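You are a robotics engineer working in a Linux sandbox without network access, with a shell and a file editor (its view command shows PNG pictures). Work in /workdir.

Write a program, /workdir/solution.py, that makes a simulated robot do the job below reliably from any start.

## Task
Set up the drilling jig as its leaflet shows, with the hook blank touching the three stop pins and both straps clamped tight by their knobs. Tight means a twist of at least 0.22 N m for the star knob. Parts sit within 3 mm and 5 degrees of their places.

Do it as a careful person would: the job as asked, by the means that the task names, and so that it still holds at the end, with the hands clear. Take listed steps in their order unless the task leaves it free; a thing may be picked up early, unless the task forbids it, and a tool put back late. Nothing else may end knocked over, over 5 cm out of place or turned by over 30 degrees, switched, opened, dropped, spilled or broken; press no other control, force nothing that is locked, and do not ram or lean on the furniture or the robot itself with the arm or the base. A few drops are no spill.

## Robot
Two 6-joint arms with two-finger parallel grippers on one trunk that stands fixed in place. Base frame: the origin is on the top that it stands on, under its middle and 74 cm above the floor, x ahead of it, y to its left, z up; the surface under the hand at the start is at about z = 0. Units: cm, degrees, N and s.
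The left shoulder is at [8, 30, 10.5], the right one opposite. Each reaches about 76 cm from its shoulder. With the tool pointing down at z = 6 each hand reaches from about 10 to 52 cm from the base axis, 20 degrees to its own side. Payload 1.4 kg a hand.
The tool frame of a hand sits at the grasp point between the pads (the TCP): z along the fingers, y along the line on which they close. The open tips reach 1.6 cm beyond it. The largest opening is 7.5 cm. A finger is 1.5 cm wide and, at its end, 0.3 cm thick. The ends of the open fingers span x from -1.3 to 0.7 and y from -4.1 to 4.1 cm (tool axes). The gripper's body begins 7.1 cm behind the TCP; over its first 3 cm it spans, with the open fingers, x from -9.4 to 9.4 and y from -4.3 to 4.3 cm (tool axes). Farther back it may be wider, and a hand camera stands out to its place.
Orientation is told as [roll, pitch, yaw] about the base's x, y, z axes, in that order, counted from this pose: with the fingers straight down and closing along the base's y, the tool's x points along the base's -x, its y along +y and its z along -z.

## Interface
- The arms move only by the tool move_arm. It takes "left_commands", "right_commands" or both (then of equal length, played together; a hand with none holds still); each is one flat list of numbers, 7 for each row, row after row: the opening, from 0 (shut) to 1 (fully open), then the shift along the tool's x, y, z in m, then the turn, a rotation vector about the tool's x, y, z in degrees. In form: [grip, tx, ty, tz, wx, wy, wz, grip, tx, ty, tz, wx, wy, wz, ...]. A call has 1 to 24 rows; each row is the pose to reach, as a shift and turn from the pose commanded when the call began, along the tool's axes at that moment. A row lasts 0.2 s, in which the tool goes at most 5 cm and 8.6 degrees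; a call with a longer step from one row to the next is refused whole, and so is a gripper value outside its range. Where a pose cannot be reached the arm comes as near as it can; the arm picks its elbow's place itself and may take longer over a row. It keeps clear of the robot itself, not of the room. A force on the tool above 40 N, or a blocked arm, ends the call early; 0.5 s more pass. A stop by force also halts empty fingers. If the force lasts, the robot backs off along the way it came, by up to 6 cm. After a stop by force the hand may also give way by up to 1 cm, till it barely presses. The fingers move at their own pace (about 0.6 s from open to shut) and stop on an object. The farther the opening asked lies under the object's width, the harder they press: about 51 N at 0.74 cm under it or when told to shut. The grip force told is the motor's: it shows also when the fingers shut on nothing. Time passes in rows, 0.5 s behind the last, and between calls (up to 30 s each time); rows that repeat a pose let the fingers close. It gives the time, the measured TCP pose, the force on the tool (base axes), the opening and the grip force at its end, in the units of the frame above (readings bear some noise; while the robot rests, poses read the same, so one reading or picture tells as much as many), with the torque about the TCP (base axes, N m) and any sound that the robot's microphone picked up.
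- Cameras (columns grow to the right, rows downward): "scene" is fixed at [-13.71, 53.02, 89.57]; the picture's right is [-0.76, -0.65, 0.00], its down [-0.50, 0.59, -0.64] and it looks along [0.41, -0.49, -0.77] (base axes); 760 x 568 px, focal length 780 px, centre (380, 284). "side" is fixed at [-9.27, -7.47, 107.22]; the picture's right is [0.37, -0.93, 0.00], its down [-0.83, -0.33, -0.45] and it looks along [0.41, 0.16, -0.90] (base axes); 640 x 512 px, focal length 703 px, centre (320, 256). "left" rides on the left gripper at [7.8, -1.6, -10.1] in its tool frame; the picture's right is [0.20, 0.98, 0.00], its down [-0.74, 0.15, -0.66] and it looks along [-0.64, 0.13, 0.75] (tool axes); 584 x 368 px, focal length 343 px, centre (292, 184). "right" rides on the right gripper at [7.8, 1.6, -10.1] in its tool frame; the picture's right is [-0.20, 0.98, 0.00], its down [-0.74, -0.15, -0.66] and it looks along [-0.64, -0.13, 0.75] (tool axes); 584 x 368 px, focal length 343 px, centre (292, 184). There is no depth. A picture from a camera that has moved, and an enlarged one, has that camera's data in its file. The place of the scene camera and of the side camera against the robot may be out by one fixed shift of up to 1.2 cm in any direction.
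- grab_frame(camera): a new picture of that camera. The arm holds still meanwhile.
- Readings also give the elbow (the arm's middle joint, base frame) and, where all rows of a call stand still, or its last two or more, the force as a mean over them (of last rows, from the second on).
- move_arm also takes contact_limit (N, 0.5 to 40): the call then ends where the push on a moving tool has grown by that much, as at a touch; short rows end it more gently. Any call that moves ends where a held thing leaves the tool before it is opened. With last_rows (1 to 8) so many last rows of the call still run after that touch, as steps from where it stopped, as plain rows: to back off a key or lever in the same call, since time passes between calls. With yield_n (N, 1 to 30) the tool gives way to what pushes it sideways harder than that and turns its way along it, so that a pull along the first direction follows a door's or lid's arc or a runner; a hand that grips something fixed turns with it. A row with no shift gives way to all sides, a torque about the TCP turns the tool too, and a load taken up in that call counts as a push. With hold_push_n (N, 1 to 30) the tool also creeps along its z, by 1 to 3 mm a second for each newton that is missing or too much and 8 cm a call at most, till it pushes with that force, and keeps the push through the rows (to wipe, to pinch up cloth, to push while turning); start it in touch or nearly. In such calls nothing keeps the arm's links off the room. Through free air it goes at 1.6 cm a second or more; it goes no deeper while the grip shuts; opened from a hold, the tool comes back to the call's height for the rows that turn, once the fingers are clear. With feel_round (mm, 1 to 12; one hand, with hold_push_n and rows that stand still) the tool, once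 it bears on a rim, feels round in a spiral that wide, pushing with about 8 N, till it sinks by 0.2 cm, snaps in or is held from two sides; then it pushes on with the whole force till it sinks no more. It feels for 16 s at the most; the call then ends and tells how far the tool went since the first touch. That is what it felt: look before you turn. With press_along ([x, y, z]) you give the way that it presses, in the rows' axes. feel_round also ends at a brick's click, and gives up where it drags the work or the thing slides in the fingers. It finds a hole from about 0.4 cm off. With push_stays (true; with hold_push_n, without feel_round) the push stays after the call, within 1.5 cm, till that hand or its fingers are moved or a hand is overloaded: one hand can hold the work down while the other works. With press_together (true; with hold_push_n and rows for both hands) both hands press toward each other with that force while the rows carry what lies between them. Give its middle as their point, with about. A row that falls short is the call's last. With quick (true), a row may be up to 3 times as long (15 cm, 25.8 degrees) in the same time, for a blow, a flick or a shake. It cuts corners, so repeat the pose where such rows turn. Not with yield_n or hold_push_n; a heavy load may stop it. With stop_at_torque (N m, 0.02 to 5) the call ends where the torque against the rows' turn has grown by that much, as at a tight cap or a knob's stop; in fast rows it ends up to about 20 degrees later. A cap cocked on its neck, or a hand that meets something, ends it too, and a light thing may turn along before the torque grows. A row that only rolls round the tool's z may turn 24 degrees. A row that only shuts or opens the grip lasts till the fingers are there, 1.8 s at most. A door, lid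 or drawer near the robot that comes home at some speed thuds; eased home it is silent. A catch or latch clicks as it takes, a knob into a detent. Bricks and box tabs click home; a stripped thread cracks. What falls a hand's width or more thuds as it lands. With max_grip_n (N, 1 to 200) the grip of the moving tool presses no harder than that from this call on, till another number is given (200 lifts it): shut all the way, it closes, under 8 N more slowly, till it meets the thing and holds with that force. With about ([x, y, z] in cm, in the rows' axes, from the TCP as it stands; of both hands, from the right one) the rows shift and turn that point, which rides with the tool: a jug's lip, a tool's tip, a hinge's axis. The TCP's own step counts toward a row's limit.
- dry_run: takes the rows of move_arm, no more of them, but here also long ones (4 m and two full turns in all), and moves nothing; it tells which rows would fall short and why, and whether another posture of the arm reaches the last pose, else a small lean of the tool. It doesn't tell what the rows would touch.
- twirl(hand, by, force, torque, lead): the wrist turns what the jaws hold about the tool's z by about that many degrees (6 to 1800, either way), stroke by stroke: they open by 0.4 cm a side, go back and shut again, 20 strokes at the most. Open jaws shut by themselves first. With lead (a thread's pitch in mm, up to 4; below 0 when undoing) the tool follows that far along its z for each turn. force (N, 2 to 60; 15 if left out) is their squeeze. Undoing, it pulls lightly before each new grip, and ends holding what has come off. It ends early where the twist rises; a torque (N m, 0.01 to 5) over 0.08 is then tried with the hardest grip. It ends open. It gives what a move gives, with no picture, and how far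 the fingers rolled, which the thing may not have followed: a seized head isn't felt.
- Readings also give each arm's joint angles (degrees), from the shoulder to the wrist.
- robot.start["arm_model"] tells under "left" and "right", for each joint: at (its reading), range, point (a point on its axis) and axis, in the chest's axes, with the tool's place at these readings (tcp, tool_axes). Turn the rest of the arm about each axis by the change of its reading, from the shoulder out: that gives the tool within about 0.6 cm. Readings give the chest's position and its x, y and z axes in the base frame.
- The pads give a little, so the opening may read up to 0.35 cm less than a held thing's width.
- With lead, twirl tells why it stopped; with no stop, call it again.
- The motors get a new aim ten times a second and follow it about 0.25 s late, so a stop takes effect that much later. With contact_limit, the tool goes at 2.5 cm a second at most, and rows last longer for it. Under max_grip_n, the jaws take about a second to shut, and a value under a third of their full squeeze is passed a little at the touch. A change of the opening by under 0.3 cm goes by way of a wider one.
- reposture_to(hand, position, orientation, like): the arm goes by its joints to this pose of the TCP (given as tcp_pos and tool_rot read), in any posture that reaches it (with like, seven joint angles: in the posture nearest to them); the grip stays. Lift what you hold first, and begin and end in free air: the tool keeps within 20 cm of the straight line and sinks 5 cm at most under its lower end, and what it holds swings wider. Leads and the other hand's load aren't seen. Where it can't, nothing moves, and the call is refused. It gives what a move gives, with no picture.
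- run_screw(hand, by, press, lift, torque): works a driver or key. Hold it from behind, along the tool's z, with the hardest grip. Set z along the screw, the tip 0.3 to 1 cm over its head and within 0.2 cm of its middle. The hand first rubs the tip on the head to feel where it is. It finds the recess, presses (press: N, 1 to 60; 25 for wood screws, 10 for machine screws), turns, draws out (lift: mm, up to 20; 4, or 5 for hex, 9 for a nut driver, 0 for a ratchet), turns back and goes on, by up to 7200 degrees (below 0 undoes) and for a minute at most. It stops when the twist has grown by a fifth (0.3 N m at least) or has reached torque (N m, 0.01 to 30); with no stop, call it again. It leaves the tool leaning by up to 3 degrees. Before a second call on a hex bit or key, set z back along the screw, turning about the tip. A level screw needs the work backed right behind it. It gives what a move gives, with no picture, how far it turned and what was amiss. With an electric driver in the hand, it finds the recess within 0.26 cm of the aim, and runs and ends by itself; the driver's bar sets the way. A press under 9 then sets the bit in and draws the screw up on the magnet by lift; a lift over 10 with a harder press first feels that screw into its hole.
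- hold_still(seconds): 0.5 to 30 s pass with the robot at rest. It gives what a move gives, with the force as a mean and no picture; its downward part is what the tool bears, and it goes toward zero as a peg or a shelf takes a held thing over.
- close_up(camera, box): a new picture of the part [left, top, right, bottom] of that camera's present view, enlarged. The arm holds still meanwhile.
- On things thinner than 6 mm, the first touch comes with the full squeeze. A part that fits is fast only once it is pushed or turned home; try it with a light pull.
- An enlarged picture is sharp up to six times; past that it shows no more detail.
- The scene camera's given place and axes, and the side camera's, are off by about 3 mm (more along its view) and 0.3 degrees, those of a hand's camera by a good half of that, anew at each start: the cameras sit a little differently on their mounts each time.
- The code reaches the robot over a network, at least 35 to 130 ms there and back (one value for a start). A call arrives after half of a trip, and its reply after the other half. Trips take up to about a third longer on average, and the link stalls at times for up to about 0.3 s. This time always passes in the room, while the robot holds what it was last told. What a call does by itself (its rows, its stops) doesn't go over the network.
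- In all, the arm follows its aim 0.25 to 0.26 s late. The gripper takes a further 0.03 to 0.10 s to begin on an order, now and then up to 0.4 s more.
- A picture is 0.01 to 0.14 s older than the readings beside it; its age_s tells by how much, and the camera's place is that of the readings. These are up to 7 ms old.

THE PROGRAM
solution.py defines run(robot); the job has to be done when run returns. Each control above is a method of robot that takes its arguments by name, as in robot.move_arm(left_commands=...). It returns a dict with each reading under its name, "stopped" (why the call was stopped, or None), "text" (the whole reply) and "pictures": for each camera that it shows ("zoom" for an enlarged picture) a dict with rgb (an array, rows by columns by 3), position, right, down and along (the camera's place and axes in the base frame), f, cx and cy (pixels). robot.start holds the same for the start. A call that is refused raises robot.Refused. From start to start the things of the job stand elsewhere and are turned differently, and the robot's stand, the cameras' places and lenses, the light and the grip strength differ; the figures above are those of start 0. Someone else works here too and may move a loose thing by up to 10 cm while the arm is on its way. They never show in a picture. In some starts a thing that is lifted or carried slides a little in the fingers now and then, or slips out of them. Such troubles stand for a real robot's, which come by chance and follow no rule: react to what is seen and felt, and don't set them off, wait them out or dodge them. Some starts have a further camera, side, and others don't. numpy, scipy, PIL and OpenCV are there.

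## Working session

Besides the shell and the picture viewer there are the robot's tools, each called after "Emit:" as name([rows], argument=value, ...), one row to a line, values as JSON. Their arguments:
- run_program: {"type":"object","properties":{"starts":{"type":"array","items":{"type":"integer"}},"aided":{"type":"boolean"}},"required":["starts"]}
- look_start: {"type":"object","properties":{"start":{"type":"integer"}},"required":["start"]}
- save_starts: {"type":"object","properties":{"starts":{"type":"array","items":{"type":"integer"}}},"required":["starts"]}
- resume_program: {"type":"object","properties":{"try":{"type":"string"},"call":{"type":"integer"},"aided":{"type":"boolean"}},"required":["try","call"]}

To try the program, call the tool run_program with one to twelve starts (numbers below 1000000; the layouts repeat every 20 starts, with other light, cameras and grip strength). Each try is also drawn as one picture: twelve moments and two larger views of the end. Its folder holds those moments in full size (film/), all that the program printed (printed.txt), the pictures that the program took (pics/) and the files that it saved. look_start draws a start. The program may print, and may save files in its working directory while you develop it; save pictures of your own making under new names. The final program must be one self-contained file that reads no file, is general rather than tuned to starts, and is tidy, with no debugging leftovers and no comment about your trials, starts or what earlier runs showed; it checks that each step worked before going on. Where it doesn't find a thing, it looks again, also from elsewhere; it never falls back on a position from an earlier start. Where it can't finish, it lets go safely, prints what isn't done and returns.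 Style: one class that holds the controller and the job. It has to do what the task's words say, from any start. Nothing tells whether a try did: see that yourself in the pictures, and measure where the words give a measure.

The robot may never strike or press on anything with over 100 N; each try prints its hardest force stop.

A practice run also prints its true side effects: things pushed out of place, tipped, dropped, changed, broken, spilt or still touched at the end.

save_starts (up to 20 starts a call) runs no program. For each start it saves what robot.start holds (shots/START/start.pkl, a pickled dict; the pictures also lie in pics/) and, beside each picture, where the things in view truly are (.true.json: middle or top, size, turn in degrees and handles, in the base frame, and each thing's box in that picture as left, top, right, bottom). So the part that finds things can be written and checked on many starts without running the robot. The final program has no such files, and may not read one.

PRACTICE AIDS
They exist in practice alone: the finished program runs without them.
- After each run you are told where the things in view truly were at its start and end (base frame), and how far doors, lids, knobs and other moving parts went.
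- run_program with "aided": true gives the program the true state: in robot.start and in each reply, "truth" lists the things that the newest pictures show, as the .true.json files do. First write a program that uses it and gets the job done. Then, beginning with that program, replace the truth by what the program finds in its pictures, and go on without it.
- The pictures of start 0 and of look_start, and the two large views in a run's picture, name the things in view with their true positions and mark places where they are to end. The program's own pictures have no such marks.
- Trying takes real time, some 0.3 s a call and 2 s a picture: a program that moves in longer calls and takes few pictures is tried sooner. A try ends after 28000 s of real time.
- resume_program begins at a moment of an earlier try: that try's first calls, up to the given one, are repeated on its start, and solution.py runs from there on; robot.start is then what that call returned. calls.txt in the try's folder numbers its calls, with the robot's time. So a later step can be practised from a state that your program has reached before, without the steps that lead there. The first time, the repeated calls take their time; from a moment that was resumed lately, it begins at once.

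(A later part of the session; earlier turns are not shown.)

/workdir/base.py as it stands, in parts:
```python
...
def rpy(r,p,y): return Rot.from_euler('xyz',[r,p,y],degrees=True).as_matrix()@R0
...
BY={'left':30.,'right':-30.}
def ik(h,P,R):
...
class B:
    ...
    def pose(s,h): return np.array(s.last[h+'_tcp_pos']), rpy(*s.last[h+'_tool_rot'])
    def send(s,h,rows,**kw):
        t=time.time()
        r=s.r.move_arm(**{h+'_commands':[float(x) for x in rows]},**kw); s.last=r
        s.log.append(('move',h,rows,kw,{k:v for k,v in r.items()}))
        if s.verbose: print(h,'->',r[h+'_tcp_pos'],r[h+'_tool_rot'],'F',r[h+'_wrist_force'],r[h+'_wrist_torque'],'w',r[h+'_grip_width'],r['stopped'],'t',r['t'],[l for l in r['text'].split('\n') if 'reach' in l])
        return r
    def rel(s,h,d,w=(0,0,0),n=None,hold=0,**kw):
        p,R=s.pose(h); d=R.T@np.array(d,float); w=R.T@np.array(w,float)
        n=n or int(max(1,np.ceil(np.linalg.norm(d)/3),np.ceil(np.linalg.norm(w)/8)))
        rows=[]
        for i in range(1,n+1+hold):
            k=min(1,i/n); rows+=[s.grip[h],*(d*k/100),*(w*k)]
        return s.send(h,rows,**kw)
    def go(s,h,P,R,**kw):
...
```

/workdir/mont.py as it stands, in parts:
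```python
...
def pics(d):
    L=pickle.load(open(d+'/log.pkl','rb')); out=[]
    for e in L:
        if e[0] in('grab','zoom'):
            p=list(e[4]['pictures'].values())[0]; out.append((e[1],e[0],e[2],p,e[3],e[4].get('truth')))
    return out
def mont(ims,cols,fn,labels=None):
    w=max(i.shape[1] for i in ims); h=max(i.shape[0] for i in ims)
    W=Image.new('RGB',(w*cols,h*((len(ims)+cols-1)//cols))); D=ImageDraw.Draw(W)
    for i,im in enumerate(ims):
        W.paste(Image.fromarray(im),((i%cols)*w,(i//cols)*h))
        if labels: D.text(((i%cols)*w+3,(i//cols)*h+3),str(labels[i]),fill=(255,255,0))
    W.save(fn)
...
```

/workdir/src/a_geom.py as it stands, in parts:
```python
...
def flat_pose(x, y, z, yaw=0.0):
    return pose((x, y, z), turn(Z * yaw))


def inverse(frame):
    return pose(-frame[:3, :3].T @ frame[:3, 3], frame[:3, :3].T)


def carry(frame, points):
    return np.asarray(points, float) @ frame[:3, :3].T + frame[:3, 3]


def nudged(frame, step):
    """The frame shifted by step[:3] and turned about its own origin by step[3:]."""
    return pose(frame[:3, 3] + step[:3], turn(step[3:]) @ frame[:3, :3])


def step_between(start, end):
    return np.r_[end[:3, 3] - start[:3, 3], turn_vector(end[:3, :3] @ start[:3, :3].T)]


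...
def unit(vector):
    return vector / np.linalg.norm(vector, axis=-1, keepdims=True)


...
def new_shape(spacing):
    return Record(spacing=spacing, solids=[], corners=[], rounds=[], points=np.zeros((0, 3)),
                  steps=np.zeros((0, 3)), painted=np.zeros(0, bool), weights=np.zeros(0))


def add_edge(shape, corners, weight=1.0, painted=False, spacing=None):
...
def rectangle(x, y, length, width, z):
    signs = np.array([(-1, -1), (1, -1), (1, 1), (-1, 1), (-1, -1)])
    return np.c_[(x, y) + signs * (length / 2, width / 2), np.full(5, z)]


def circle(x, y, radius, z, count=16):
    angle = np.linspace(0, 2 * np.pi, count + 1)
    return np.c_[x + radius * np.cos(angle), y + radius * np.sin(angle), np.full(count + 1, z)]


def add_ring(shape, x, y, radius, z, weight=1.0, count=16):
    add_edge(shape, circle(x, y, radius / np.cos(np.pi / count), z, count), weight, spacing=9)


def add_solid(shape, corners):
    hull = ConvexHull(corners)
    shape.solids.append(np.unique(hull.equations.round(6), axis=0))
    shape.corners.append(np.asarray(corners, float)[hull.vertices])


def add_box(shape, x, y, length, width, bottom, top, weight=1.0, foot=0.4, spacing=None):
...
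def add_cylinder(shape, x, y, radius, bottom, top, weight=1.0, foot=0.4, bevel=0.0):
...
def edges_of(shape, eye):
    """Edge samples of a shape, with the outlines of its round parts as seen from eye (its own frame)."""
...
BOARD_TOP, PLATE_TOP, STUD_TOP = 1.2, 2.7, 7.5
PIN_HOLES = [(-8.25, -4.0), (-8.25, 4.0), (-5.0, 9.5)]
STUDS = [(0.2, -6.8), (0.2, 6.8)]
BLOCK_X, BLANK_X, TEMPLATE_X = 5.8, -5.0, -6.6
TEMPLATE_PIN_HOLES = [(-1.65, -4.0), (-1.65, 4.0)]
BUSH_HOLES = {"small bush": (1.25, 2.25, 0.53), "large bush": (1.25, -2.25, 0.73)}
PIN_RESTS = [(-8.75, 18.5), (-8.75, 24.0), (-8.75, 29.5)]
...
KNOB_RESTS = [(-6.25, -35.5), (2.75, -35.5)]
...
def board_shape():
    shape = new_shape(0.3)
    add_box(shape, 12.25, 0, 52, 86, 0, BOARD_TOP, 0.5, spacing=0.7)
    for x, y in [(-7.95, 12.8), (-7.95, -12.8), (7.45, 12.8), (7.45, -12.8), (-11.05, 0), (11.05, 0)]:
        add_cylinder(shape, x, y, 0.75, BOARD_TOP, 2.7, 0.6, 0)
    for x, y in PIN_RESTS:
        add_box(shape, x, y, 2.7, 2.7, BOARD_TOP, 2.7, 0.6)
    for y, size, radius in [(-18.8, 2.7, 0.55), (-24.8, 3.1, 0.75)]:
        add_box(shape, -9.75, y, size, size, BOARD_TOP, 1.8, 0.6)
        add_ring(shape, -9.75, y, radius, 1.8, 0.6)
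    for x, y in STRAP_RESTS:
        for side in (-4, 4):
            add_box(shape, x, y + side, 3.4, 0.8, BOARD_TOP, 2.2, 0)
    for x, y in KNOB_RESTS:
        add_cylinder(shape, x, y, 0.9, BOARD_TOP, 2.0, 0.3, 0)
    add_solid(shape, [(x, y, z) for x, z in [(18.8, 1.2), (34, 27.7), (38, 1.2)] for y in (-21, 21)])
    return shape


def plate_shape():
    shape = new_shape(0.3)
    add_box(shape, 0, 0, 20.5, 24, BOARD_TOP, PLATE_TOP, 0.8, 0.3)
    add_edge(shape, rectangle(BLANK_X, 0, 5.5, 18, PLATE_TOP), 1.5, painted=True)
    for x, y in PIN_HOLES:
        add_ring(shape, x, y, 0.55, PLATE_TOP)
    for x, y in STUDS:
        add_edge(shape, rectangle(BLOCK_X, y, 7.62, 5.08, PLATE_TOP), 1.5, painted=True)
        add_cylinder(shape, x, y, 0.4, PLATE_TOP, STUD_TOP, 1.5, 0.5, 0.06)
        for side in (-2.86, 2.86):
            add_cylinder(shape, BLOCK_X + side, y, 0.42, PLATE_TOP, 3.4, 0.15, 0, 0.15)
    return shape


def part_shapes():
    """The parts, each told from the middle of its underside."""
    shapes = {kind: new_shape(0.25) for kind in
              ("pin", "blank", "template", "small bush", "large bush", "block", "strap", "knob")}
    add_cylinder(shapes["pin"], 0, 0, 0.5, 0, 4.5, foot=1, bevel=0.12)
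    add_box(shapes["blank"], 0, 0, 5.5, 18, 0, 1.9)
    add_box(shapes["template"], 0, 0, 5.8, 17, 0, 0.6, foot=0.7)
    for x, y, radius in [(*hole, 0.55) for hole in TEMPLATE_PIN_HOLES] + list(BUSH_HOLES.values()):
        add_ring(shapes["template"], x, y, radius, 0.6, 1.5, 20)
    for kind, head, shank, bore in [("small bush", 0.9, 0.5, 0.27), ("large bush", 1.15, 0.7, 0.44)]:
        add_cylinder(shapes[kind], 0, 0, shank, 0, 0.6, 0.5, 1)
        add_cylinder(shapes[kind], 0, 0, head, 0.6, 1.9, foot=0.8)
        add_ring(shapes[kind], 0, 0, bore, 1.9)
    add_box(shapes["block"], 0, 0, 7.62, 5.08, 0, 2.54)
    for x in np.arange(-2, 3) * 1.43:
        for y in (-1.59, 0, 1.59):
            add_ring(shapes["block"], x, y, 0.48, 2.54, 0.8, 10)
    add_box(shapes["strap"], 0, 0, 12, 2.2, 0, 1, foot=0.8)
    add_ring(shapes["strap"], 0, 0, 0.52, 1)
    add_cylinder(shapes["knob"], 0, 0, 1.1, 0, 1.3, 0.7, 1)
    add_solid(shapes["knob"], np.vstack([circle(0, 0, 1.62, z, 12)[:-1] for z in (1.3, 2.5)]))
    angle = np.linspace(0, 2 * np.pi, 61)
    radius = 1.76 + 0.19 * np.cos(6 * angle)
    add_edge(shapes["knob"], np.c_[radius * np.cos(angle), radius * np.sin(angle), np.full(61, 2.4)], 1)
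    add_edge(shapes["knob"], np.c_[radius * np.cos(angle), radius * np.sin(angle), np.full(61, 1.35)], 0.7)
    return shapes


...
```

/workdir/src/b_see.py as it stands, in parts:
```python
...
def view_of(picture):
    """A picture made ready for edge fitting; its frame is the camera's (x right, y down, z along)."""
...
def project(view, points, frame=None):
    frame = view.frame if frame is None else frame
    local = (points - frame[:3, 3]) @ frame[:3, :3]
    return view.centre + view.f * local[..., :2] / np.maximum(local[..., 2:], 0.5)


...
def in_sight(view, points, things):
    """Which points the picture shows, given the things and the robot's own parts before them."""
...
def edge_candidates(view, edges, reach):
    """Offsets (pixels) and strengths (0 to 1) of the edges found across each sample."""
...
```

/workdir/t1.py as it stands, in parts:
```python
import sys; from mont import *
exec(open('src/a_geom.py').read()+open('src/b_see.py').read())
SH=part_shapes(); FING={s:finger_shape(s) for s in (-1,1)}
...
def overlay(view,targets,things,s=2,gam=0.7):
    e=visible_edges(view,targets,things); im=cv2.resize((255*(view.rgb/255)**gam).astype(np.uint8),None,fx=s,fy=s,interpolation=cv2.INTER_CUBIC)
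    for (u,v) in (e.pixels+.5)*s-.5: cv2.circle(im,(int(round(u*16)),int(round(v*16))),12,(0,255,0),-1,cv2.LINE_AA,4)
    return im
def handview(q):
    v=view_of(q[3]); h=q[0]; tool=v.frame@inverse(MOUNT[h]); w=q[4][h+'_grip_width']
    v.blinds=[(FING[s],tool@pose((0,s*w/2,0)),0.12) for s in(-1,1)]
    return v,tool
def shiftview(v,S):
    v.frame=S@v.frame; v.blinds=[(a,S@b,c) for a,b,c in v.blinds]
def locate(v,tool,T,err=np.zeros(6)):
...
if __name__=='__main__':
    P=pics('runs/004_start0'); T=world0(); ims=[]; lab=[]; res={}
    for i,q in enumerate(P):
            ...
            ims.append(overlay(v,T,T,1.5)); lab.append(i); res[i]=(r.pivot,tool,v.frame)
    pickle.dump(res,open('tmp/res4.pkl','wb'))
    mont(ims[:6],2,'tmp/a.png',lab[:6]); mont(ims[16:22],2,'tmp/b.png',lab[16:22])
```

View /workdir/tmp/a.png

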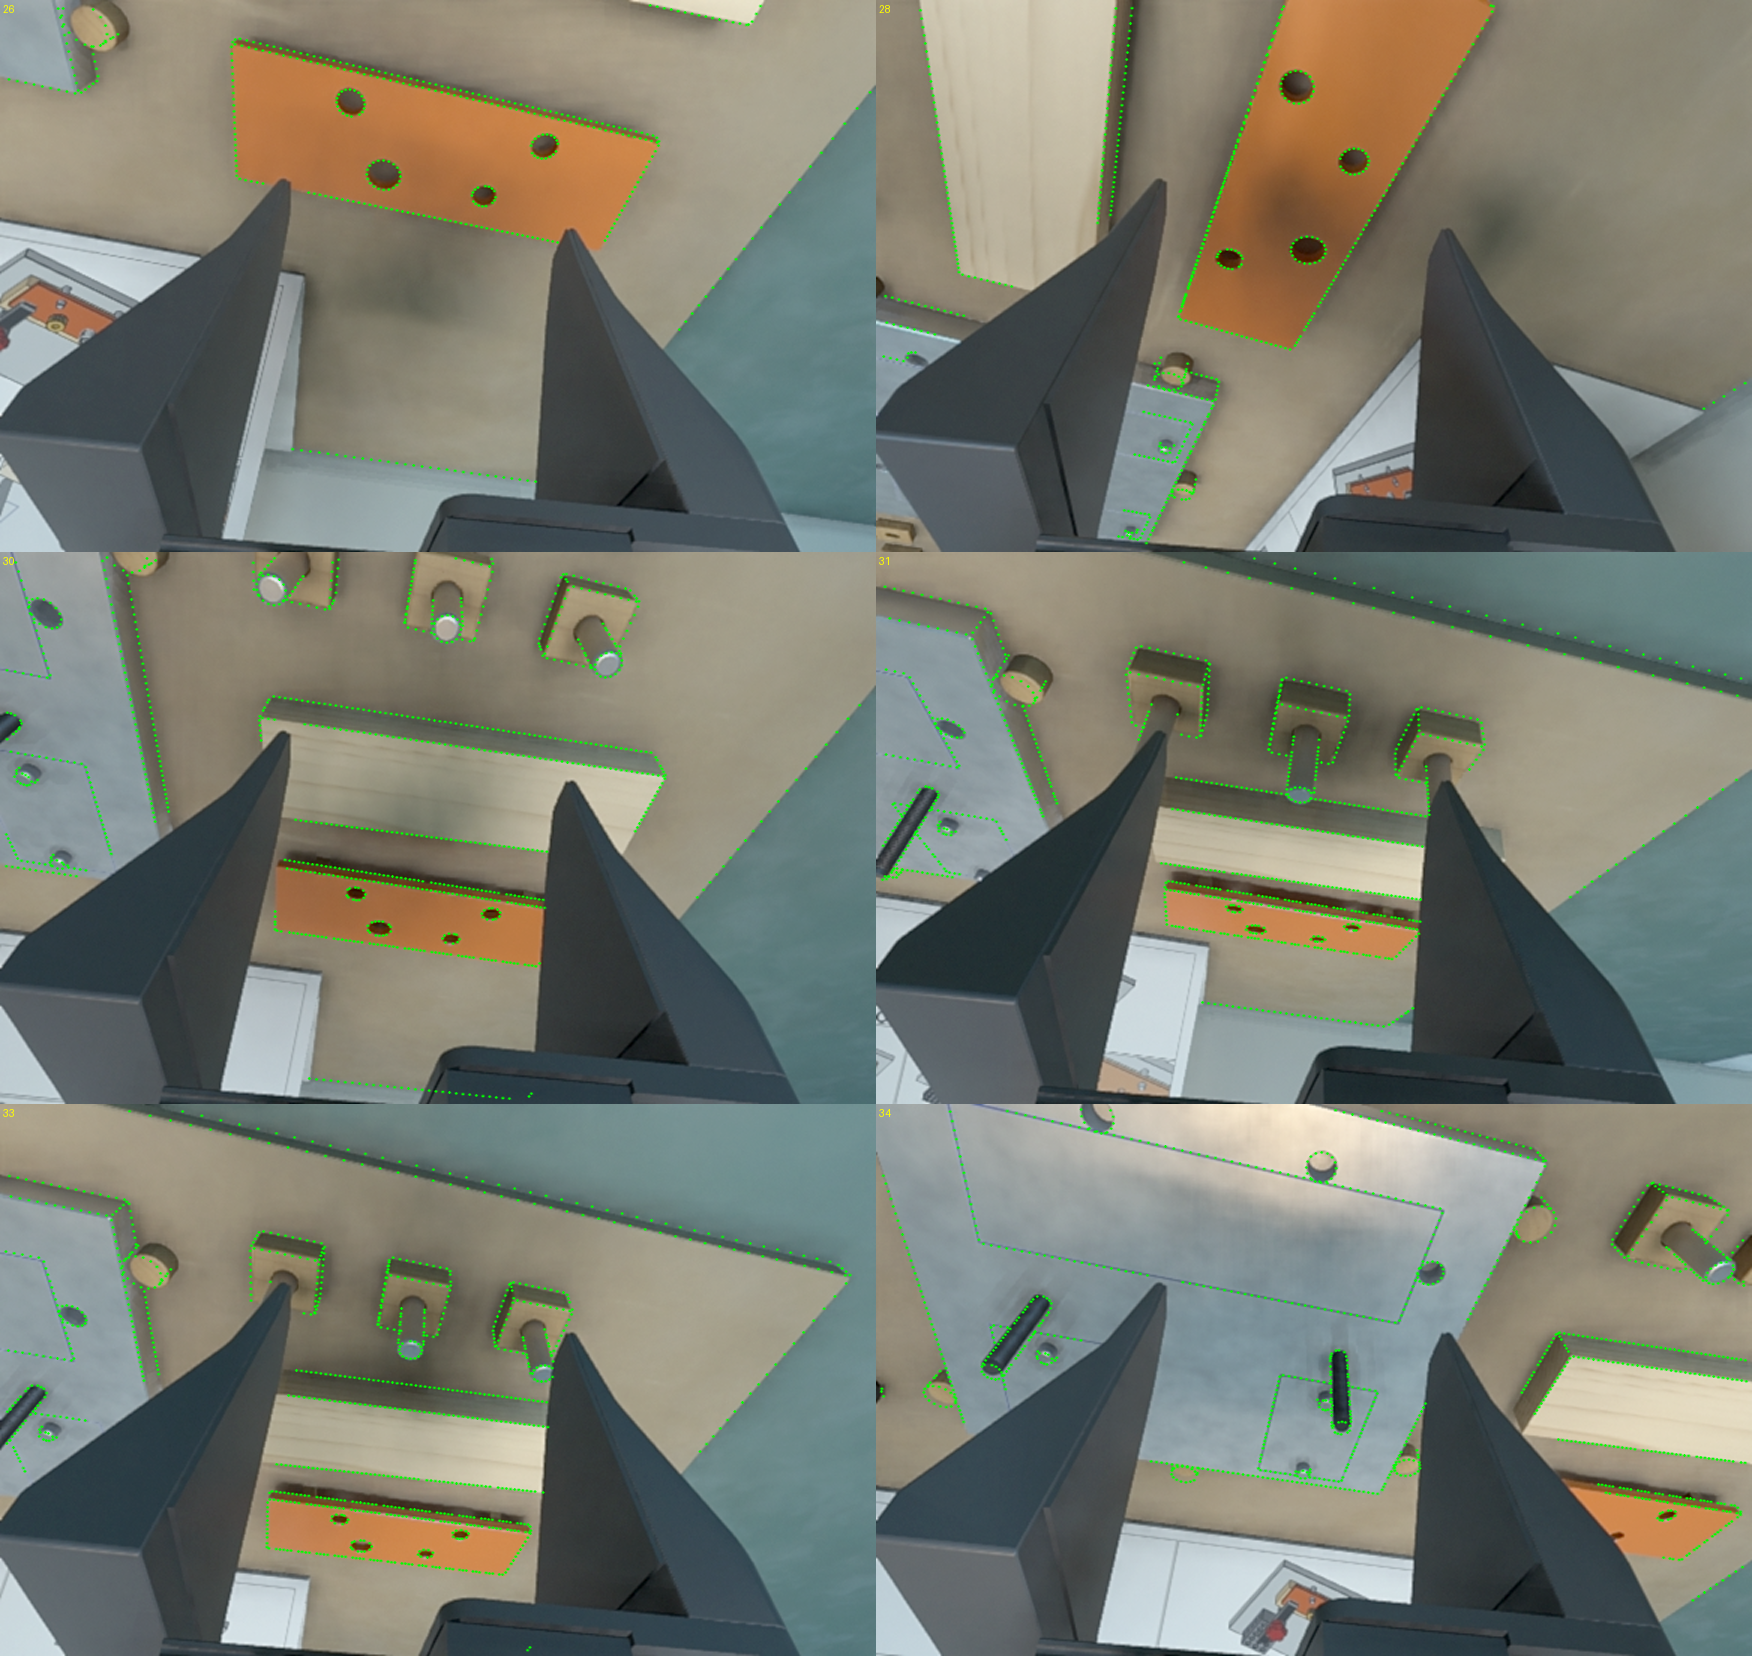

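```bash
cd /workdir; cat > t2.py <<'EOF'
from t1 import *
D=dict(ptop=2.7,hx=-8.25,hy=4.0,ex=-5.0,ey=9.5,hr=.55,sx=.2,sy=6.8,sr=.4,stop=7.5,bx=5.8,bl=7.62,bw=5.08,by=6.8,kx=-5.,kl=5.5,kw=18.,pegd=2.86,pegr=.42,pegh=3.4,
 d1=-7.95,d2=7.45,dy=12.8,d3=-11.05,d4=11.05,dr=.75,dh=2.7,prs=2.7,prh=2.7,h1y=-18.8,h1s=2.7,h1r=.55,h2y=-24.8,h2s=3.1,h2r=.75,hxx=-9.75,hh=1.8,kr=.9,
 pinr=.5,pinl=4.5,tpx=-1.65,tpy=4.,tpr=.55,tsx=1.25,tsy=2.25,tsr=.53,tly=-2.25,tlr=.73,tl=5.8,tw=17.,th=.6,
 sbh=.9,sbz=.6,sbb=.27,sbt=1.9,lbh=1.15,lbz=.6,lbb=.44,lbt=1.9,blp=1.43,blq=1.59,blr=.48,bll=7.62,blw=5.08,blh=2.54,stl=12.,stw=2.2,sth=1.,stb=0.,str=.52,
 knr=1.1,knz=1.35,knt=2.4,kna=1.76,knb=.19,wl=5.5,ww=18.,wh=1.9,bdx=12.25,bdl=52.,bdw=86.)
for i in range(5):
    for a in 'xyw': D[f'o{i}{a}']=0.
for i in range(3): D[f'pin{i}x']=0.;D[f'pin{i}y']=0.
for i in range(2): D[f'st{i}x']=0.
D['tx']=0.
def build(d):
    d=Record(**d); B=flat_pose(34.75,4,0)
    s=new_shape(0.3); add_box(s,d.bdx,0,d.bdl,d.bdw,0,1.2,.5,spacing=.7)
    for x,y in[(d.d1,d.dy),(d.d1,-d.dy),(d.d2,d.dy),(d.d2,-d.dy),(d.d3,0),(d.d4,0)]: add_cylinder(s,x,y,d.dr,1.2,d.dh,.6,0)
    for x,y in PIN_RESTS: add_box(s,x,y,d.prs,d.prs,1.2,d.prh,.6)
    for y,z,r in[(d.h1y,d.h1s,d.h1r),(d.h2y,d.h2s,d.h2r)]: add_box(s,d.hxx,y,z,z,1.2,d.hh,.6); add_ring(s,d.hxx,y,r,d.hh,.6)
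    for x,y in KNOB_RESTS: add_cylinder(s,x,y,d.kr,1.2,2,.3,0)
    add_solid(s,[(x,y,z) for x,z in[(18.8,1.2),(34,27.7),(38,1.2)] for y in(-21,21)])
    T=[Record(shape=s,frame=B)]
    s=new_shape(.3); add_box(s,0,0,20.5,24,1.2,d.ptop,.8,.3); add_edge(s,rectangle(d.kx,0,d.kl,d.kw,d.ptop),1.5,True)
    for x,y in[(d.hx,d.hy),(d.hx,-d.hy),(d.ex,d.ey)]: add_ring(s,x,y,d.hr,d.ptop)
    for g in(-1,1):
        add_edge(s,rectangle(d.bx,g*d.by,d.bl,d.bw,d.ptop),1.5,True); add_cylinder(s,d.sx,g*d.sy,d.sr,d.ptop,d.stop,1.5,.5,.06)
        for k in(-1,1): add_cylinder(s,d.bx+k*d.pegd,g*d.by,d.pegr,d.ptop,d.pegh,.15,0,.15)
    T.append(Record(shape=s,frame=B))
    s=new_shape(.25); add_cylinder(s,0,0,d.pinr,0,d.pinl,foot=1,bevel=.12)
    for i,y in enumerate((22.5,28,33.5)): T.append(Record(shape=s,frame=flat_pose(26+getattr(d,f'pin{i}x'),y+getattr(d,f'pin{i}y'),1.2)))
    def o(i,x,y,z,w): return flat_pose(x+getattr(d,f'o{i}x'),y+getattr(d,f'o{i}y'),z,w+10*getattr(d,f'o{i}w'))
    s=new_shape(.25); add_box(s,0,0,d.wl,d.ww,0,d.wh); T.append(Record(shape=s,frame=o(0,34.5,30.5,1.2,3)))
    s=new_shape(.25); add_box(s,0,0,d.tl,d.tw,0,d.th,foot=.7)
    for x,y,r in[(d.tpx,d.tpy,d.tpr),(d.tpx,-d.tpy,d.tpr),(d.tsx,d.tsy,d.tsr),(d.tsx,d.tly,d.tlr)]: add_ring(s,x,y,r,d.th,1.5,20)
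    T.append(Record(shape=s,frame=flat_pose(44.5+d.tx,30.5,2.2)))
    for h,z,b,t,sh,F in[(d.sbh,d.sbz,d.sbb,d.sbt,.5,o(1,43.7,-13.4,1.2,0)),(d.lbh,d.lbz,d.lbb,d.lbt,.7,o(2,17.8,5.2,0,0))]:
        s=new_shape(.25); add_cylinder(s,0,0,sh,0,z,.5,1); add_cylinder(s,0,0,h,z,t,foot=.8); add_ring(s,0,0,b,t); T.append(Record(shape=s,frame=F))
    s=new_shape(.25); add_box(s,0,0,d.bll,d.blw,0,d.blh)
    for x in np.arange(-2,3)*d.blp:
        for y in(-d.blq,0,d.blq): add_ring(s,x,y,d.blr,d.blh,.8,10)
    T+=[Record(shape=s,frame=o(3,46.7,-20.4,1.2,34)),Record(shape=s,frame=o(4,49.7,-30.7,1.2,-50))]
    s=new_shape(.25); add_box(s,0,0,d.stl,d.stw,d.stb,d.sth,foot=.8); add_ring(s,0,0,d.str,1)
    T+=[Record(shape=s,frame=flat_pose(31.8+d.st0x,-19.5,2.2,90)),Record(shape=s,frame=flat_pose(38.6+d.st1x,-19.5,2.2,90))]
    s=new_shape(.25); add_cylinder(s,0,0,d.knr,0,d.knz,.7,1); add_solid(s,np.vstack([circle(0,0,1.62,z,12)[:-1] for z in(1.35,2.35)]))
    a=np.linspace(0,2*np.pi,61); r=d.kna+d.knb*np.cos(6*a)
    add_edge(s,np.c_[r*np.cos(a),r*np.sin(a),np.full(61,d.knt)],1,spacing=9); add_edge(s,np.c_[r*np.cos(a),r*np.sin(a),np.full(61,d.knz)],.7,spacing=9)
    T+=[Record(shape=s,frame=flat_pose(x,-31.5,2)) for x in(28.5,37.5)]
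    return T
def allpts(T,eye):
    o=[]
    for t in T:
        p,s,pa,w=edges_of(t.shape,carry(inverse(t.frame),eye)); o.append((carry(t.frame,p),s@t.frame[:3,:3].T,pa,w))
    return [np.concatenate(c) for c in zip(*o)]
P=pics('runs/004_start0'); res=pickle.load(open('tmp/res4.pkl','rb')); V=[]; T=build(D)
for i,q in enumerate(P):
    if q[0] in('left','right'):
        v,tool=handview(q)
        if i in res: S=res[i][2]@inverse(v.frame)
        shiftview(v,S); v.grp=max(k for k in res if k<=i)
    else:
        v=view_of(q[3]); v.grp=0 if q[0]=='scene' else 13
        if q[1]=='grab':
            f0=v.frame; r=locate(v,v.frame,T); S=v.frame@inverse(f0); print(i,r.total)
        else: shiftview(v,S)
    V.append(v)
G=sorted({v.grp for v in V}); keys=list(D); D0=dict(D)
for it,wd in enumerate((4,3,2,1.5,1.2,1,1)):
    T=build(D); Ts=[]
    for k in keys: Ts.append(build({**D,k:D[k]+1e-4}))
    n=len(keys)+6*len(G); H=np.zeros((n,n)); g=np.zeros(n)
    for v in V:
        eye=v.frame[:3,3]; p,s,pa,w=allpts(T,eye); m=in_sight(v,p,T)
        al=project(v,p+s/2)-project(v,p-s/2); L=np.linalg.norm(al,axis=1)+1e-9; al=al/L[:,None]
        e=Record(pixels=project(v,p[m]),along=al[m],normals=al[m][:,::-1]*(-1,1),painted=pa[m])
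        if not m.any(): continue
        zf=v.f/np.median((p[m]-eye)@v.frame[:3,2])/20; W=wd*max(1,zf**.7)
        if zf>1.6:
            v2=Record(**vars(v)); v2.tones=cv2.GaussianBlur(v.tones,(0,0),1.0)*1.5
        else: v2=v
        off,st=edge_candidates(v2,e,int(2.5*W+2)); b=st**2*np.exp(-.5*(off/W)**2); t=b.sum(1); aim=(b*off).sum(1)/(t+1e-9); wt=w[m]*t/(t+.15)*np.clip(L[m]/4,0,1.5)/max(1,zf)
        J=np.zeros((m.sum(),n))
        for j,Tk in enumerate(Ts):
            pk=allpts(Tk,eye)[0]
            if len(pk)==len(p): J[:,j]=((project(v,pk[m])-e.pixels)*e.normals).sum(1)/1e-4
        o=len(keys)+6*G.index(v.grp)
        for j in range(6):
            d=np.zeros(6); d[j]=1e-4; J[:,o+j]=((project(v,p[m],nudged(v.frame,d))-e.pixels)*e.normals).sum(1)/1e-4
        H+=J.T@(J*wt[:,None]); g+=J.T@(wt*aim)
    H+=np.diag(np.r_[np.full(len(keys),10.),np.full(6*len(G),.1)]); x=np.linalg.solve(H,g)*1.3; sd=np.sqrt(np.diag(np.linalg.inv(H)))
    for j,k in enumerate(keys): D[k]+=x[j]
    for v in V:
        o=len(keys)+6*G.index(v.grp); shiftview(v,nudged(v.frame,x[o:o+6])@inverse(v.frame))
print('; '.join(f'{k} {D0[k]}->{D[k]:.3f}({sd[j]:.3f})' for j,k in enumerate(keys)))
T=build(D); I=[32,39,46,50,52,58]
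mont([overlay(V[i],T,T,1.5) for i in I],2,'tmp/a.png',I)
EOF
time python3 t2.py
```

```text
0 0.480535731707411
13 0.7888951092598419
ptop 2.7->2.741(0.004); hx -8.25->-8.241(0.004); hy 4.0->4.007(0.004); ex -5.0->-4.985(0.005); ey 9.5->9.545(0.005); hr 0.55->0.548(0.002); sx 0.2->0.184(0.002); sy 6.8->6.814(0.001); sr 0.4->0.377(0.001); stop 7.5->7.483(0.006); bx 5.8->5.808(0.002); bl 7.62->7.550(0.003); bw 5.08->5.008(0.002); by 6.8->6.814(0.001); kx -5.0->-4.944(0.002); kl 5.5->5.433(0.002); kw 18.0->17.946(0.004); pegd 2.86->2.872(0.008); pegr 0.42->0.426(0.005); pegh 3.4->3.461(0.012); d1 -7.95->-7.749(0.005); d2 7.45->7.779(0.006); dy 12.8->12.863(0.003); d3 -11.05->-11.106(0.005); d4 11.05->11.149(0.011); dr 0.75->0.764(0.002); dh 2.7->2.209(0.007); prs 2.7->2.666(0.004); prh 2.7->2.496(0.007); h1y -18.8->-18.999(0.004); h1s 2.7->2.651(0.006); h1r 0.55->0.552(0.005); h2y -24.8->-25.001(0.004); h2s 3.1->3.058(0.004); h2r 0.75->0.754(0.004); hxx -9.75->-9.774(0.003); hh 1.8->1.939(0.006); kr 0.9->0.877(0.013); pinr 0.5->0.492(0.002); pinl 4.5->4.465(0.010); tpx -1.65->-1.699(0.004); tpy 4.0->4.007(0.004); tpr 0.55->0.522(0.003); tsx 1.25->1.210(0.005); tsy 2.25->2.270(0.007); tsr 0.53->0.503(0.005); tly -2.25->-2.235(0.006); tlr 0.73->0.702(0.004); tl 5.8->5.802(0.004); tw 17.0->16.980(0.007); th 0.6->0.550(0.005); sbh 0.9->0.853(0.003); sbz 0.6->0.598(0.015); sbb 0.27->0.273(0.005); sbt 1.9->1.839(0.009); lbh 1.15->1.100(0.003); lbz 0.6->0.628(0.014); lbb 0.44->0.425(0.004); lbt 1.9->1.875(0.009); blp 1.43->1.431(0.001); blq 1.59->1.553(0.002); blr 0.48->0.465(0.001); bll 7.62->7.619(0.004); blw 5.08->5.073(0.003); blh 2.54->2.471(0.004); stl 12.0->11.948(0.004); stw 2.2->2.143(0.002); sth 1.0->0.908(0.004); stb 0.0->0.102(0.005); str 0.52->0.475(0.002); knr 1.1->1.007(0.005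); knz 1.35->1.347(0.007); knt 2.4->2.433(0.005); kna 1.76->1.702(0.002); knb 0.19->0.243(0.003); wl 5.5->5.489(0.004); ww 18.0->17.994(0.017); wh 1.9->1.833(0.006); bdx 12.25->12.201(0.017); bdl 52.0->51.959(0.033); bdw 86.0->85.899(0.013); o0x 0.0->0.014(0.004); o0y 0.0->0.030(0.009); o0w 0.0->0.003(0.002); o1x 0.0->0.035(0.006); o1y 0.0->-0.024(0.004); o1w 0.0->0.000(0.316); o2x 0.0->-0.010(0.004); o2y 0.0->0.019(0.005); o2w 0.0->-0.000(0.316); o3x 0.0->0.031(0.004); o3y 0.0->-0.027(0.003); o3w 0.0->-0.039(0.003); o4x 0.0->0.037(0.005); o4y 0.0->-0.056(0.004); o4w 0.0->0.010(0.004); pin0x 0.0->0.008(0.006); pin0y 0.0->0.033(0.006); pin1x 0.0->0.029(0.008); pin1y 0.0->0.014(0.005); pin2x 0.0->0.034(0.006); pin2y 0.0->0.038(0.005); st0x 0.0->-0.008(0.002); st1x 0.0->0.007(0.003); tx 0.0->0.035(0.004)
real	2m49.182s
user	3m38.799s
sys	0m1.567s
```

View /workdir/tmp/a.png

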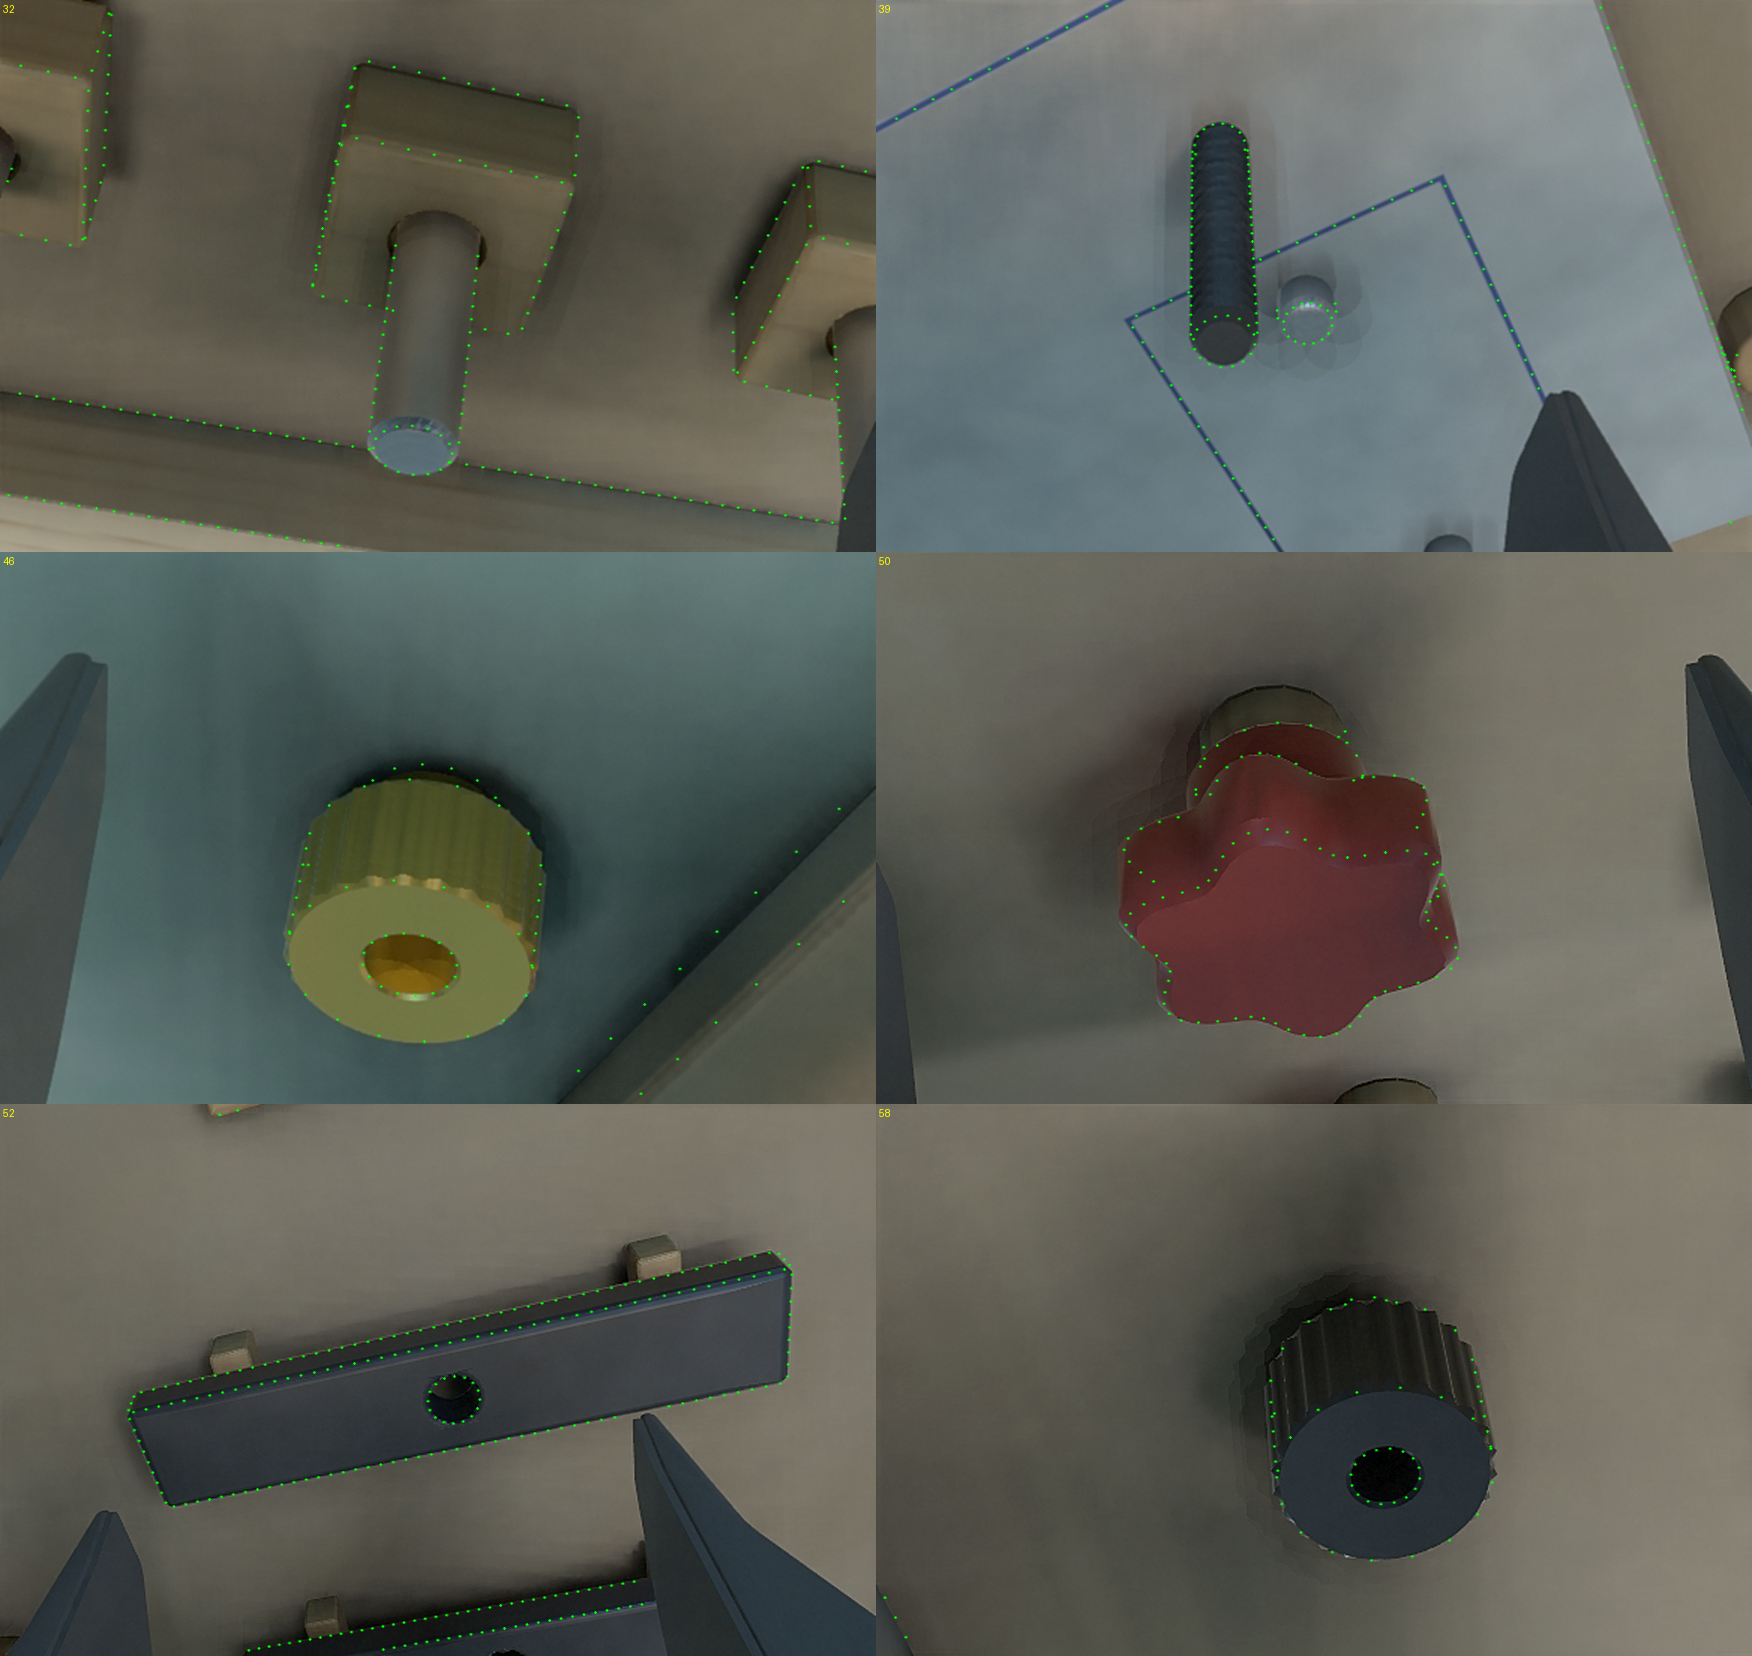

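```bash
cd /workdir; python3 - <<'EOF'
import re
s=open('src/a_geom.py').read()
s=s.replace("PIN_HOLES = [(-8.25, -4.0), (-8.25, 4.0), (-5.0, 9.5)]","PIN_HOLES = [(-8.25, -4.0), (-8.25, 4.0), (-4.97, 9.55)]")
s=s.replace("5.8, -5.0, -6.6","5.81, -4.95, -6.55").replace("[(-1.65, -4.0), (-1.65, 4.0)]","[(-1.7, -4.0), (-1.7, 4.0)]")
s=s.replace('(1.25, 2.25, 0.53), "large bush": (1.25, -2.25, 0.73)','(1.2, 2.25, 0.51), "large bush": (1.2, -2.25, 0.71)')
s=s.replace("[(-7.95, 12.8), (-7.95, -12.8), (7.45, 12.8), (7.45, -12.8), (-11.05, 0), (11.05, 0)]","[(-7.75, 12.85), (-7.75, -12.85), (7.75, 12.85), (7.75, -12.85), (-11.1, 0), (11.1, 0)]")
s=s.replace("0.75, BOARD_TOP, 2.7, 0.6, 0)","0.76, BOARD_TOP, 2.2, 0.6, 0)").replace("2.7, 2.7, BOARD_TOP, 2.7, 0.6)","2.66, 2.66, BOARD_TOP, 2.48, 0.6)")
s=s.replace("[(-18.8, 2.7, 0.55), (-24.8, 3.1, 0.75)]","[(-19, 2.66, 0.55), (-25, 3.06, 0.75)]").replace("size, size, BOARD_TOP, 1.8,","size, size, BOARD_TOP, 1.92,").replace("radius, 1.8, 0.6","radius, 1.92, 0.6")
s=s.replace("rectangle(BLANK_X, 0, 5.5, 18, PLATE_TOP)","rectangle(BLANK_X, 0, 5.44, 17.94, PLATE_TOP + 0.02)").replace("rectangle(BLOCK_X, y, 7.62, 5.08, PLATE_TOP)","rectangle(BLOCK_X, y, 7.56, 5.02, PLATE_TOP + 0.02)")
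s=s.replace("x, y, 0.4, PLATE_TOP, STUD_TOP","x, y, 0.38, PLATE_TOP, STUD_TOP").replace("PLATE_TOP, 3.4, 0.15","PLATE_TOP, 3.45, 0.15")
s=s.replace("[(*hole, 0.55) for","[(*hole, 0.525) for").replace("0, 0, 5.8, 17, 0, 0.6, foot=0.7","0, 0, 5.8, 17, 0, 0.58, foot=0.7").replace("radius, 0.6, 1.5, 20","radius, 0.58, 1.5, 20")
s=s.replace('("small bush", 0.9, 0.5, 0.27), ("large bush", 1.15, 0.7, 0.44)','("small bush", 0.88, 0.49, 0.27), ("large bush", 1.13, 0.69, 0.43)').replace("head, 0.6, 1.9, foot=0.8)","head, 0.6, 1.9, foot=0.8, bevel=0.06)")
s=s.replace("(-1.59, 0, 1.59)","(-1.55, 0, 1.55)").replace("0.48, 2.54, 0.8","0.465, 2.51, 0.8").replace("7.62, 5.08, 0, 2.54","7.62, 5.08, 0, 2.51").replace("0, 0, 5.5, 18, 0, 1.9)","0, 0, 5.5, 18, 0, 1.87)")
s=s.replace("0, 0, 12, 2.2, 0, 1, foot=0.8","0, 0, 11.95, 2.15, 0.09, 0.92, foot=0.8").replace("0, 0, 0.52, 1)","0, 0, 0.48, 1)")
s=s.replace("0, 0, 1.1, 0, 1.3, 0.7, 1","0, 0, 1.0, 0, 1.3, 0.7, 1").replace("1.76 + 0.19 *","1.70 + 0.24 *").replace("np.full(61, 2.4)","np.full(61, 2.43)").replace("circle(0, 0, 1.62, z, 12)[:-1] for z in (1.3, 2.5)","circle(0, 0, 1.5, z, 12)[:-1] for z in (1.37, 2.41)")
s=s.replace("add_ring(shape, x, y, radius / np.cos","XX")
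s=s.replace("circle(x, y, radius / np.cos(np.pi / count), z, count)","circle(x, y, radius / np.cos(np.pi / count), z, count)")
open('src/a_geom.py','w').write(s)
EOF
python3 t1.py | cut -c1-100 | awk '{print $1,$NF}' >/dev/null; cat > t3.py <<'EOF'
from t1 import *
P=pics('runs/004_start0'); res=pickle.load(open('tmp/res4.pkl','rb'))
def axes(h,T):
    P_,R=T[:3,3],T[:3,:3]; x,z=R[:,0],R[:,2]; C=P_-4.4*x-16.63*z; b=np.array([6,BY[h],10.5])
    a=np.arctan2(C[1]-BY[h],C[0]-6); u=np.array([np.cos(a),np.sin(a),0]); n=np.array([-u[1],u[0],0]); a6=unit(np.cross(z,n)); d=np.cross(n,a6)
    q=ik(h,P_,R); S=b+2*u; E=S+26.4*(u*np.sin(np.radians(q[1]))+Z*np.cos(np.radians(q[1])))
    return [(b,Z),(S,n),(E,n),(C-7.4*d,n),(C,a6),(C,z)]
def basis(h,T,mode):
    p=T[:3,3]; A=axes(h,T); cols=[np.r_[np.radians(np.cross(a,p-o)),a] for o,a in A]; sd=[3]*6
    if mode>=1: cols+=[np.r_[e,0,0,0] for e in np.eye(3)]; sd+=[.5]*3
    if mode>=2: cols+=[np.r_[e,0,0,0] for e in T[:3,:3].T]+[np.r_[0,0,0,e] for e in T[:3,:3].T]; sd+=[.3]*3+[.3]*3
    if mode>=3:
        for j in(1,2): cols.append(cols[j]*(np.cross(A[4][0]-A[j][0],-Z)@A[j][1])/30); sd.append(1.)
        cols+=[np.r_[np.radians(np.cross(a,p-A[0][0])),a] for a in(X,Y)]; sd+=[.3,.3]
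    return np.array(cols).T*sd,np.array(sd)
if __name__=='__main__':
  for h in('left','right'):
    I=[i for i in res if P[i][0]==h]
    for mode in range(4):
        A=np.vstack([basis(h,res[i][1],mode)[0] for i in I]); y=np.concatenate([step_between(res[i][1],res[i][0]) for i in I]); w=np.tile([1/.05]*3+[1/.15]*3,len(I))
        x=np.linalg.solve(A.T@(A*w[:,None]**2)+np.eye(A.shape[1]),A.T@(y*w*w)); r=(y-A@x).reshape(-1,6)
        print(h,mode,'rms',r.std(0).round(3),(x*basis(h,res[I[0]][1],mode)[1]).round(2))
    print(r.round(2))
EOF
python3 t3.py
```

```text
left 0 rms [0.18  0.118 0.126 0.324 0.184 0.095] [ 0.46 -0.84  1.26 -0.53 -0.43 -0.39]
left 1 rms [0.178 0.118 0.106 0.331 0.178 0.095] [ 0.24 -0.57  0.78 -0.35 -0.44 -0.62 -0.06  0.2  -0.07]
left 2 rms [0.053 0.047 0.097 0.346 0.154 0.095] [ 0.18 -0.13  0.5  -0.5  -0.55 -0.69  0.01  0.12 -0.1   0.33  0.13 -0.15
 -0.13 -0.08 -0.02]
left 3 rms [0.04  0.037 0.025 0.096 0.088 0.089] [ 0.39  0.35  0.32 -0.39 -1.13 -0.5   0.    0.16 -0.15  0.33  0.15 -0.13
 -0.09 -0.06 -0.02  0.19  0.03  0.21 -0.92]
[[-0.01 -0.    0.04 -0.08 -0.11  0.04]
 [-0.02 -0.03 -0.04 -0.12 -0.02 -0.07]
 [ 0.01  0.02 -0.01  0.04 -0.12  0.09]
 [-0.01  0.01  0.01 -0.05  0.07  0.1 ]
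 [ 0.01 -0.02 -0.01  0.12 -0.12 -0.09]
 [ 0.01  0.06  0.02 -0.1  -0.11  0.04]
 [ 0.07  0.04 -0.03  0.05  0.06  0.1 ]
 [ 0.03  0.04  0.03  0.   -0.04  0.11]
 [ 0.   -0.02  0.02  0.03 -0.07 -0.14]
 [-0.04 -0.03 -0.03 -0.13  0.11 -0.05]
 [-0.03 -0.07 -0.02 -0.05  0.08 -0.07]
 [ 0.09  0.05  0.02  0.14  0.13  0.06]
 [-0.02  0.   -0.01  0.1  -0.08  0.09]
 [-0.02  0.    0.02  0.17  0.05 -0.08]
 [-0.07 -0.05 -0.   -0.08 -0.08 -0.13]]
right 0 rms [0.089 0.243 0.148 0.279 0.208 0.152] [-1.26  1.37 -1.86  2.68  1.26  0.26]
right 1 rms [0.075 0.131 0.087 0.223 0.225 0.152] [-0.85  0.15 -0.78  3.03  1.24  0.66  0.72  0.07 -0.19]
right 2 rms [0.043 0.074 0.065 0.168 0.179 0.15 ] [-0.47  0.5  -0.25  2.55  1.12  1.02  1.07  0.01  0.11  0.29  0.01 -0.1
 -0.14 -0.49  0.01]
right 3 rms [0.036 0.07  0.042 0.122 0.139 0.147] [-0.55  0.16 -0.54  2.5   1.5   0.95  1.15 -0.02  0.01  0.26 -0.01 -0.16
 -0.12 -0.38  0.01  0.22  0.65 -0.27 -0.35]
[[-0.04 -0.04  0.11  0.29  0.09 -0.16]
 [-0.03 -0.06 -0.    0.19  0.17  0.02]
 [ 0.05 -0.1   0.01 -0.18 -0.08 -0.15]
 [-0.05  0.02 -0.01 -0.11 -0.16 -0.21]
 [ 0.03  0.18  0.01  0.06 -0.21  0.16]
 [ 0.08 -0.06 -0.04 -0.04  0.2  -0.13]
 [ 0.03 -0.06 -0.08  0.09 -0.11 -0.13]
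 [ 0.01 -0.04  0.04  0.08 -0.02  0.  ]
 [-0.05  0.01 -0.01 -0.04  0.22  0.21]
 [ 0.01 -0.05  0.03 -0.02  0.13 -0.14]
 [ 0.    0.05 -0.05 -0.06 -0.07  0.16]
 [-0.02  0.06 -0.02 -0.1  -0.09  0.14]
 [-0.01  0.06  0.   -0.05 -0.1   0.14]
 [ 0.    0.04 -0.   -0.04 -0.12  0.12]]
```

```bash
cd /workdir; cat base.py > solution.py; cat >> solution.py <<'EOF'
def run(robot):
    b=B(robot); b.verbose=False; h='left'
    def show(tag,ref=None):
        p,R=b.pose(h); r=b.last
        print(tag,'t',r['t'],(p-ref).round(2),r[h+'_tool_rot'],'F',r[h+'_wrist_force'],r[h+'_joint angles'])
    P=np.array([30,10,11.])
    b.go(h,P,rpy(0,0,0)); show('go',P)
    for i in range(5): b.last=robot.hold_still(seconds=1); show('hold',P)
    def dither(amp,n,tag,mode):
        p,R=b.pose(h); rows=[]
        for i in range(n):
            a=amp*(1-i/n)
            if mode==0: d=a*np.array([np.cos(i*np.pi/2),np.sin(i*np.pi/2),np.cos(i*np.pi/2+1)]); w=np.zeros(3)
            else: s=(-1)**(i//mode); d=a*s*np.array([0.0,0.8,0.8]); w=a*s*np.array([0,0,2.0])
            rows+=[1,*(d/100),*w]
        rows+=[1,0,0,0,0,0,0]
        b.send(h,rows); show(tag,P)
    for k,(amp,n,mode) in enumerate([(0.6,12,0),(0.6,12,1),(0.6,12,2),(1.0,12,1)]):
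        for d in ([2,0,0],[0,2,0],[0,0,2],[0,0,-2]):
            p,R=b.pose(h); d=R.T@np.array(d)/100
            b.send(h,[1,*d,0,0,0]*2+[1,*(d/2),0,0,0]+[1,0,0,0,0,0,0]); show(' back from',P)
            dither(amp,n,f'  dith{k}',mode)
    for i in range(8):
        b.rel(h,[0,0,-0.5]); show('down',P-[0,0,0.5*(i+1)])
    for i in range(3): b.last=robot.hold_still(seconds=1); show('hold',P-[0,0,4])
    b.rel(h,[0,0,4]); show('up',P)
    print(robot.dry_run(left_commands=[1,0,0,0,0,0,0])['text'])
EOF
```

```text
(no output)
```

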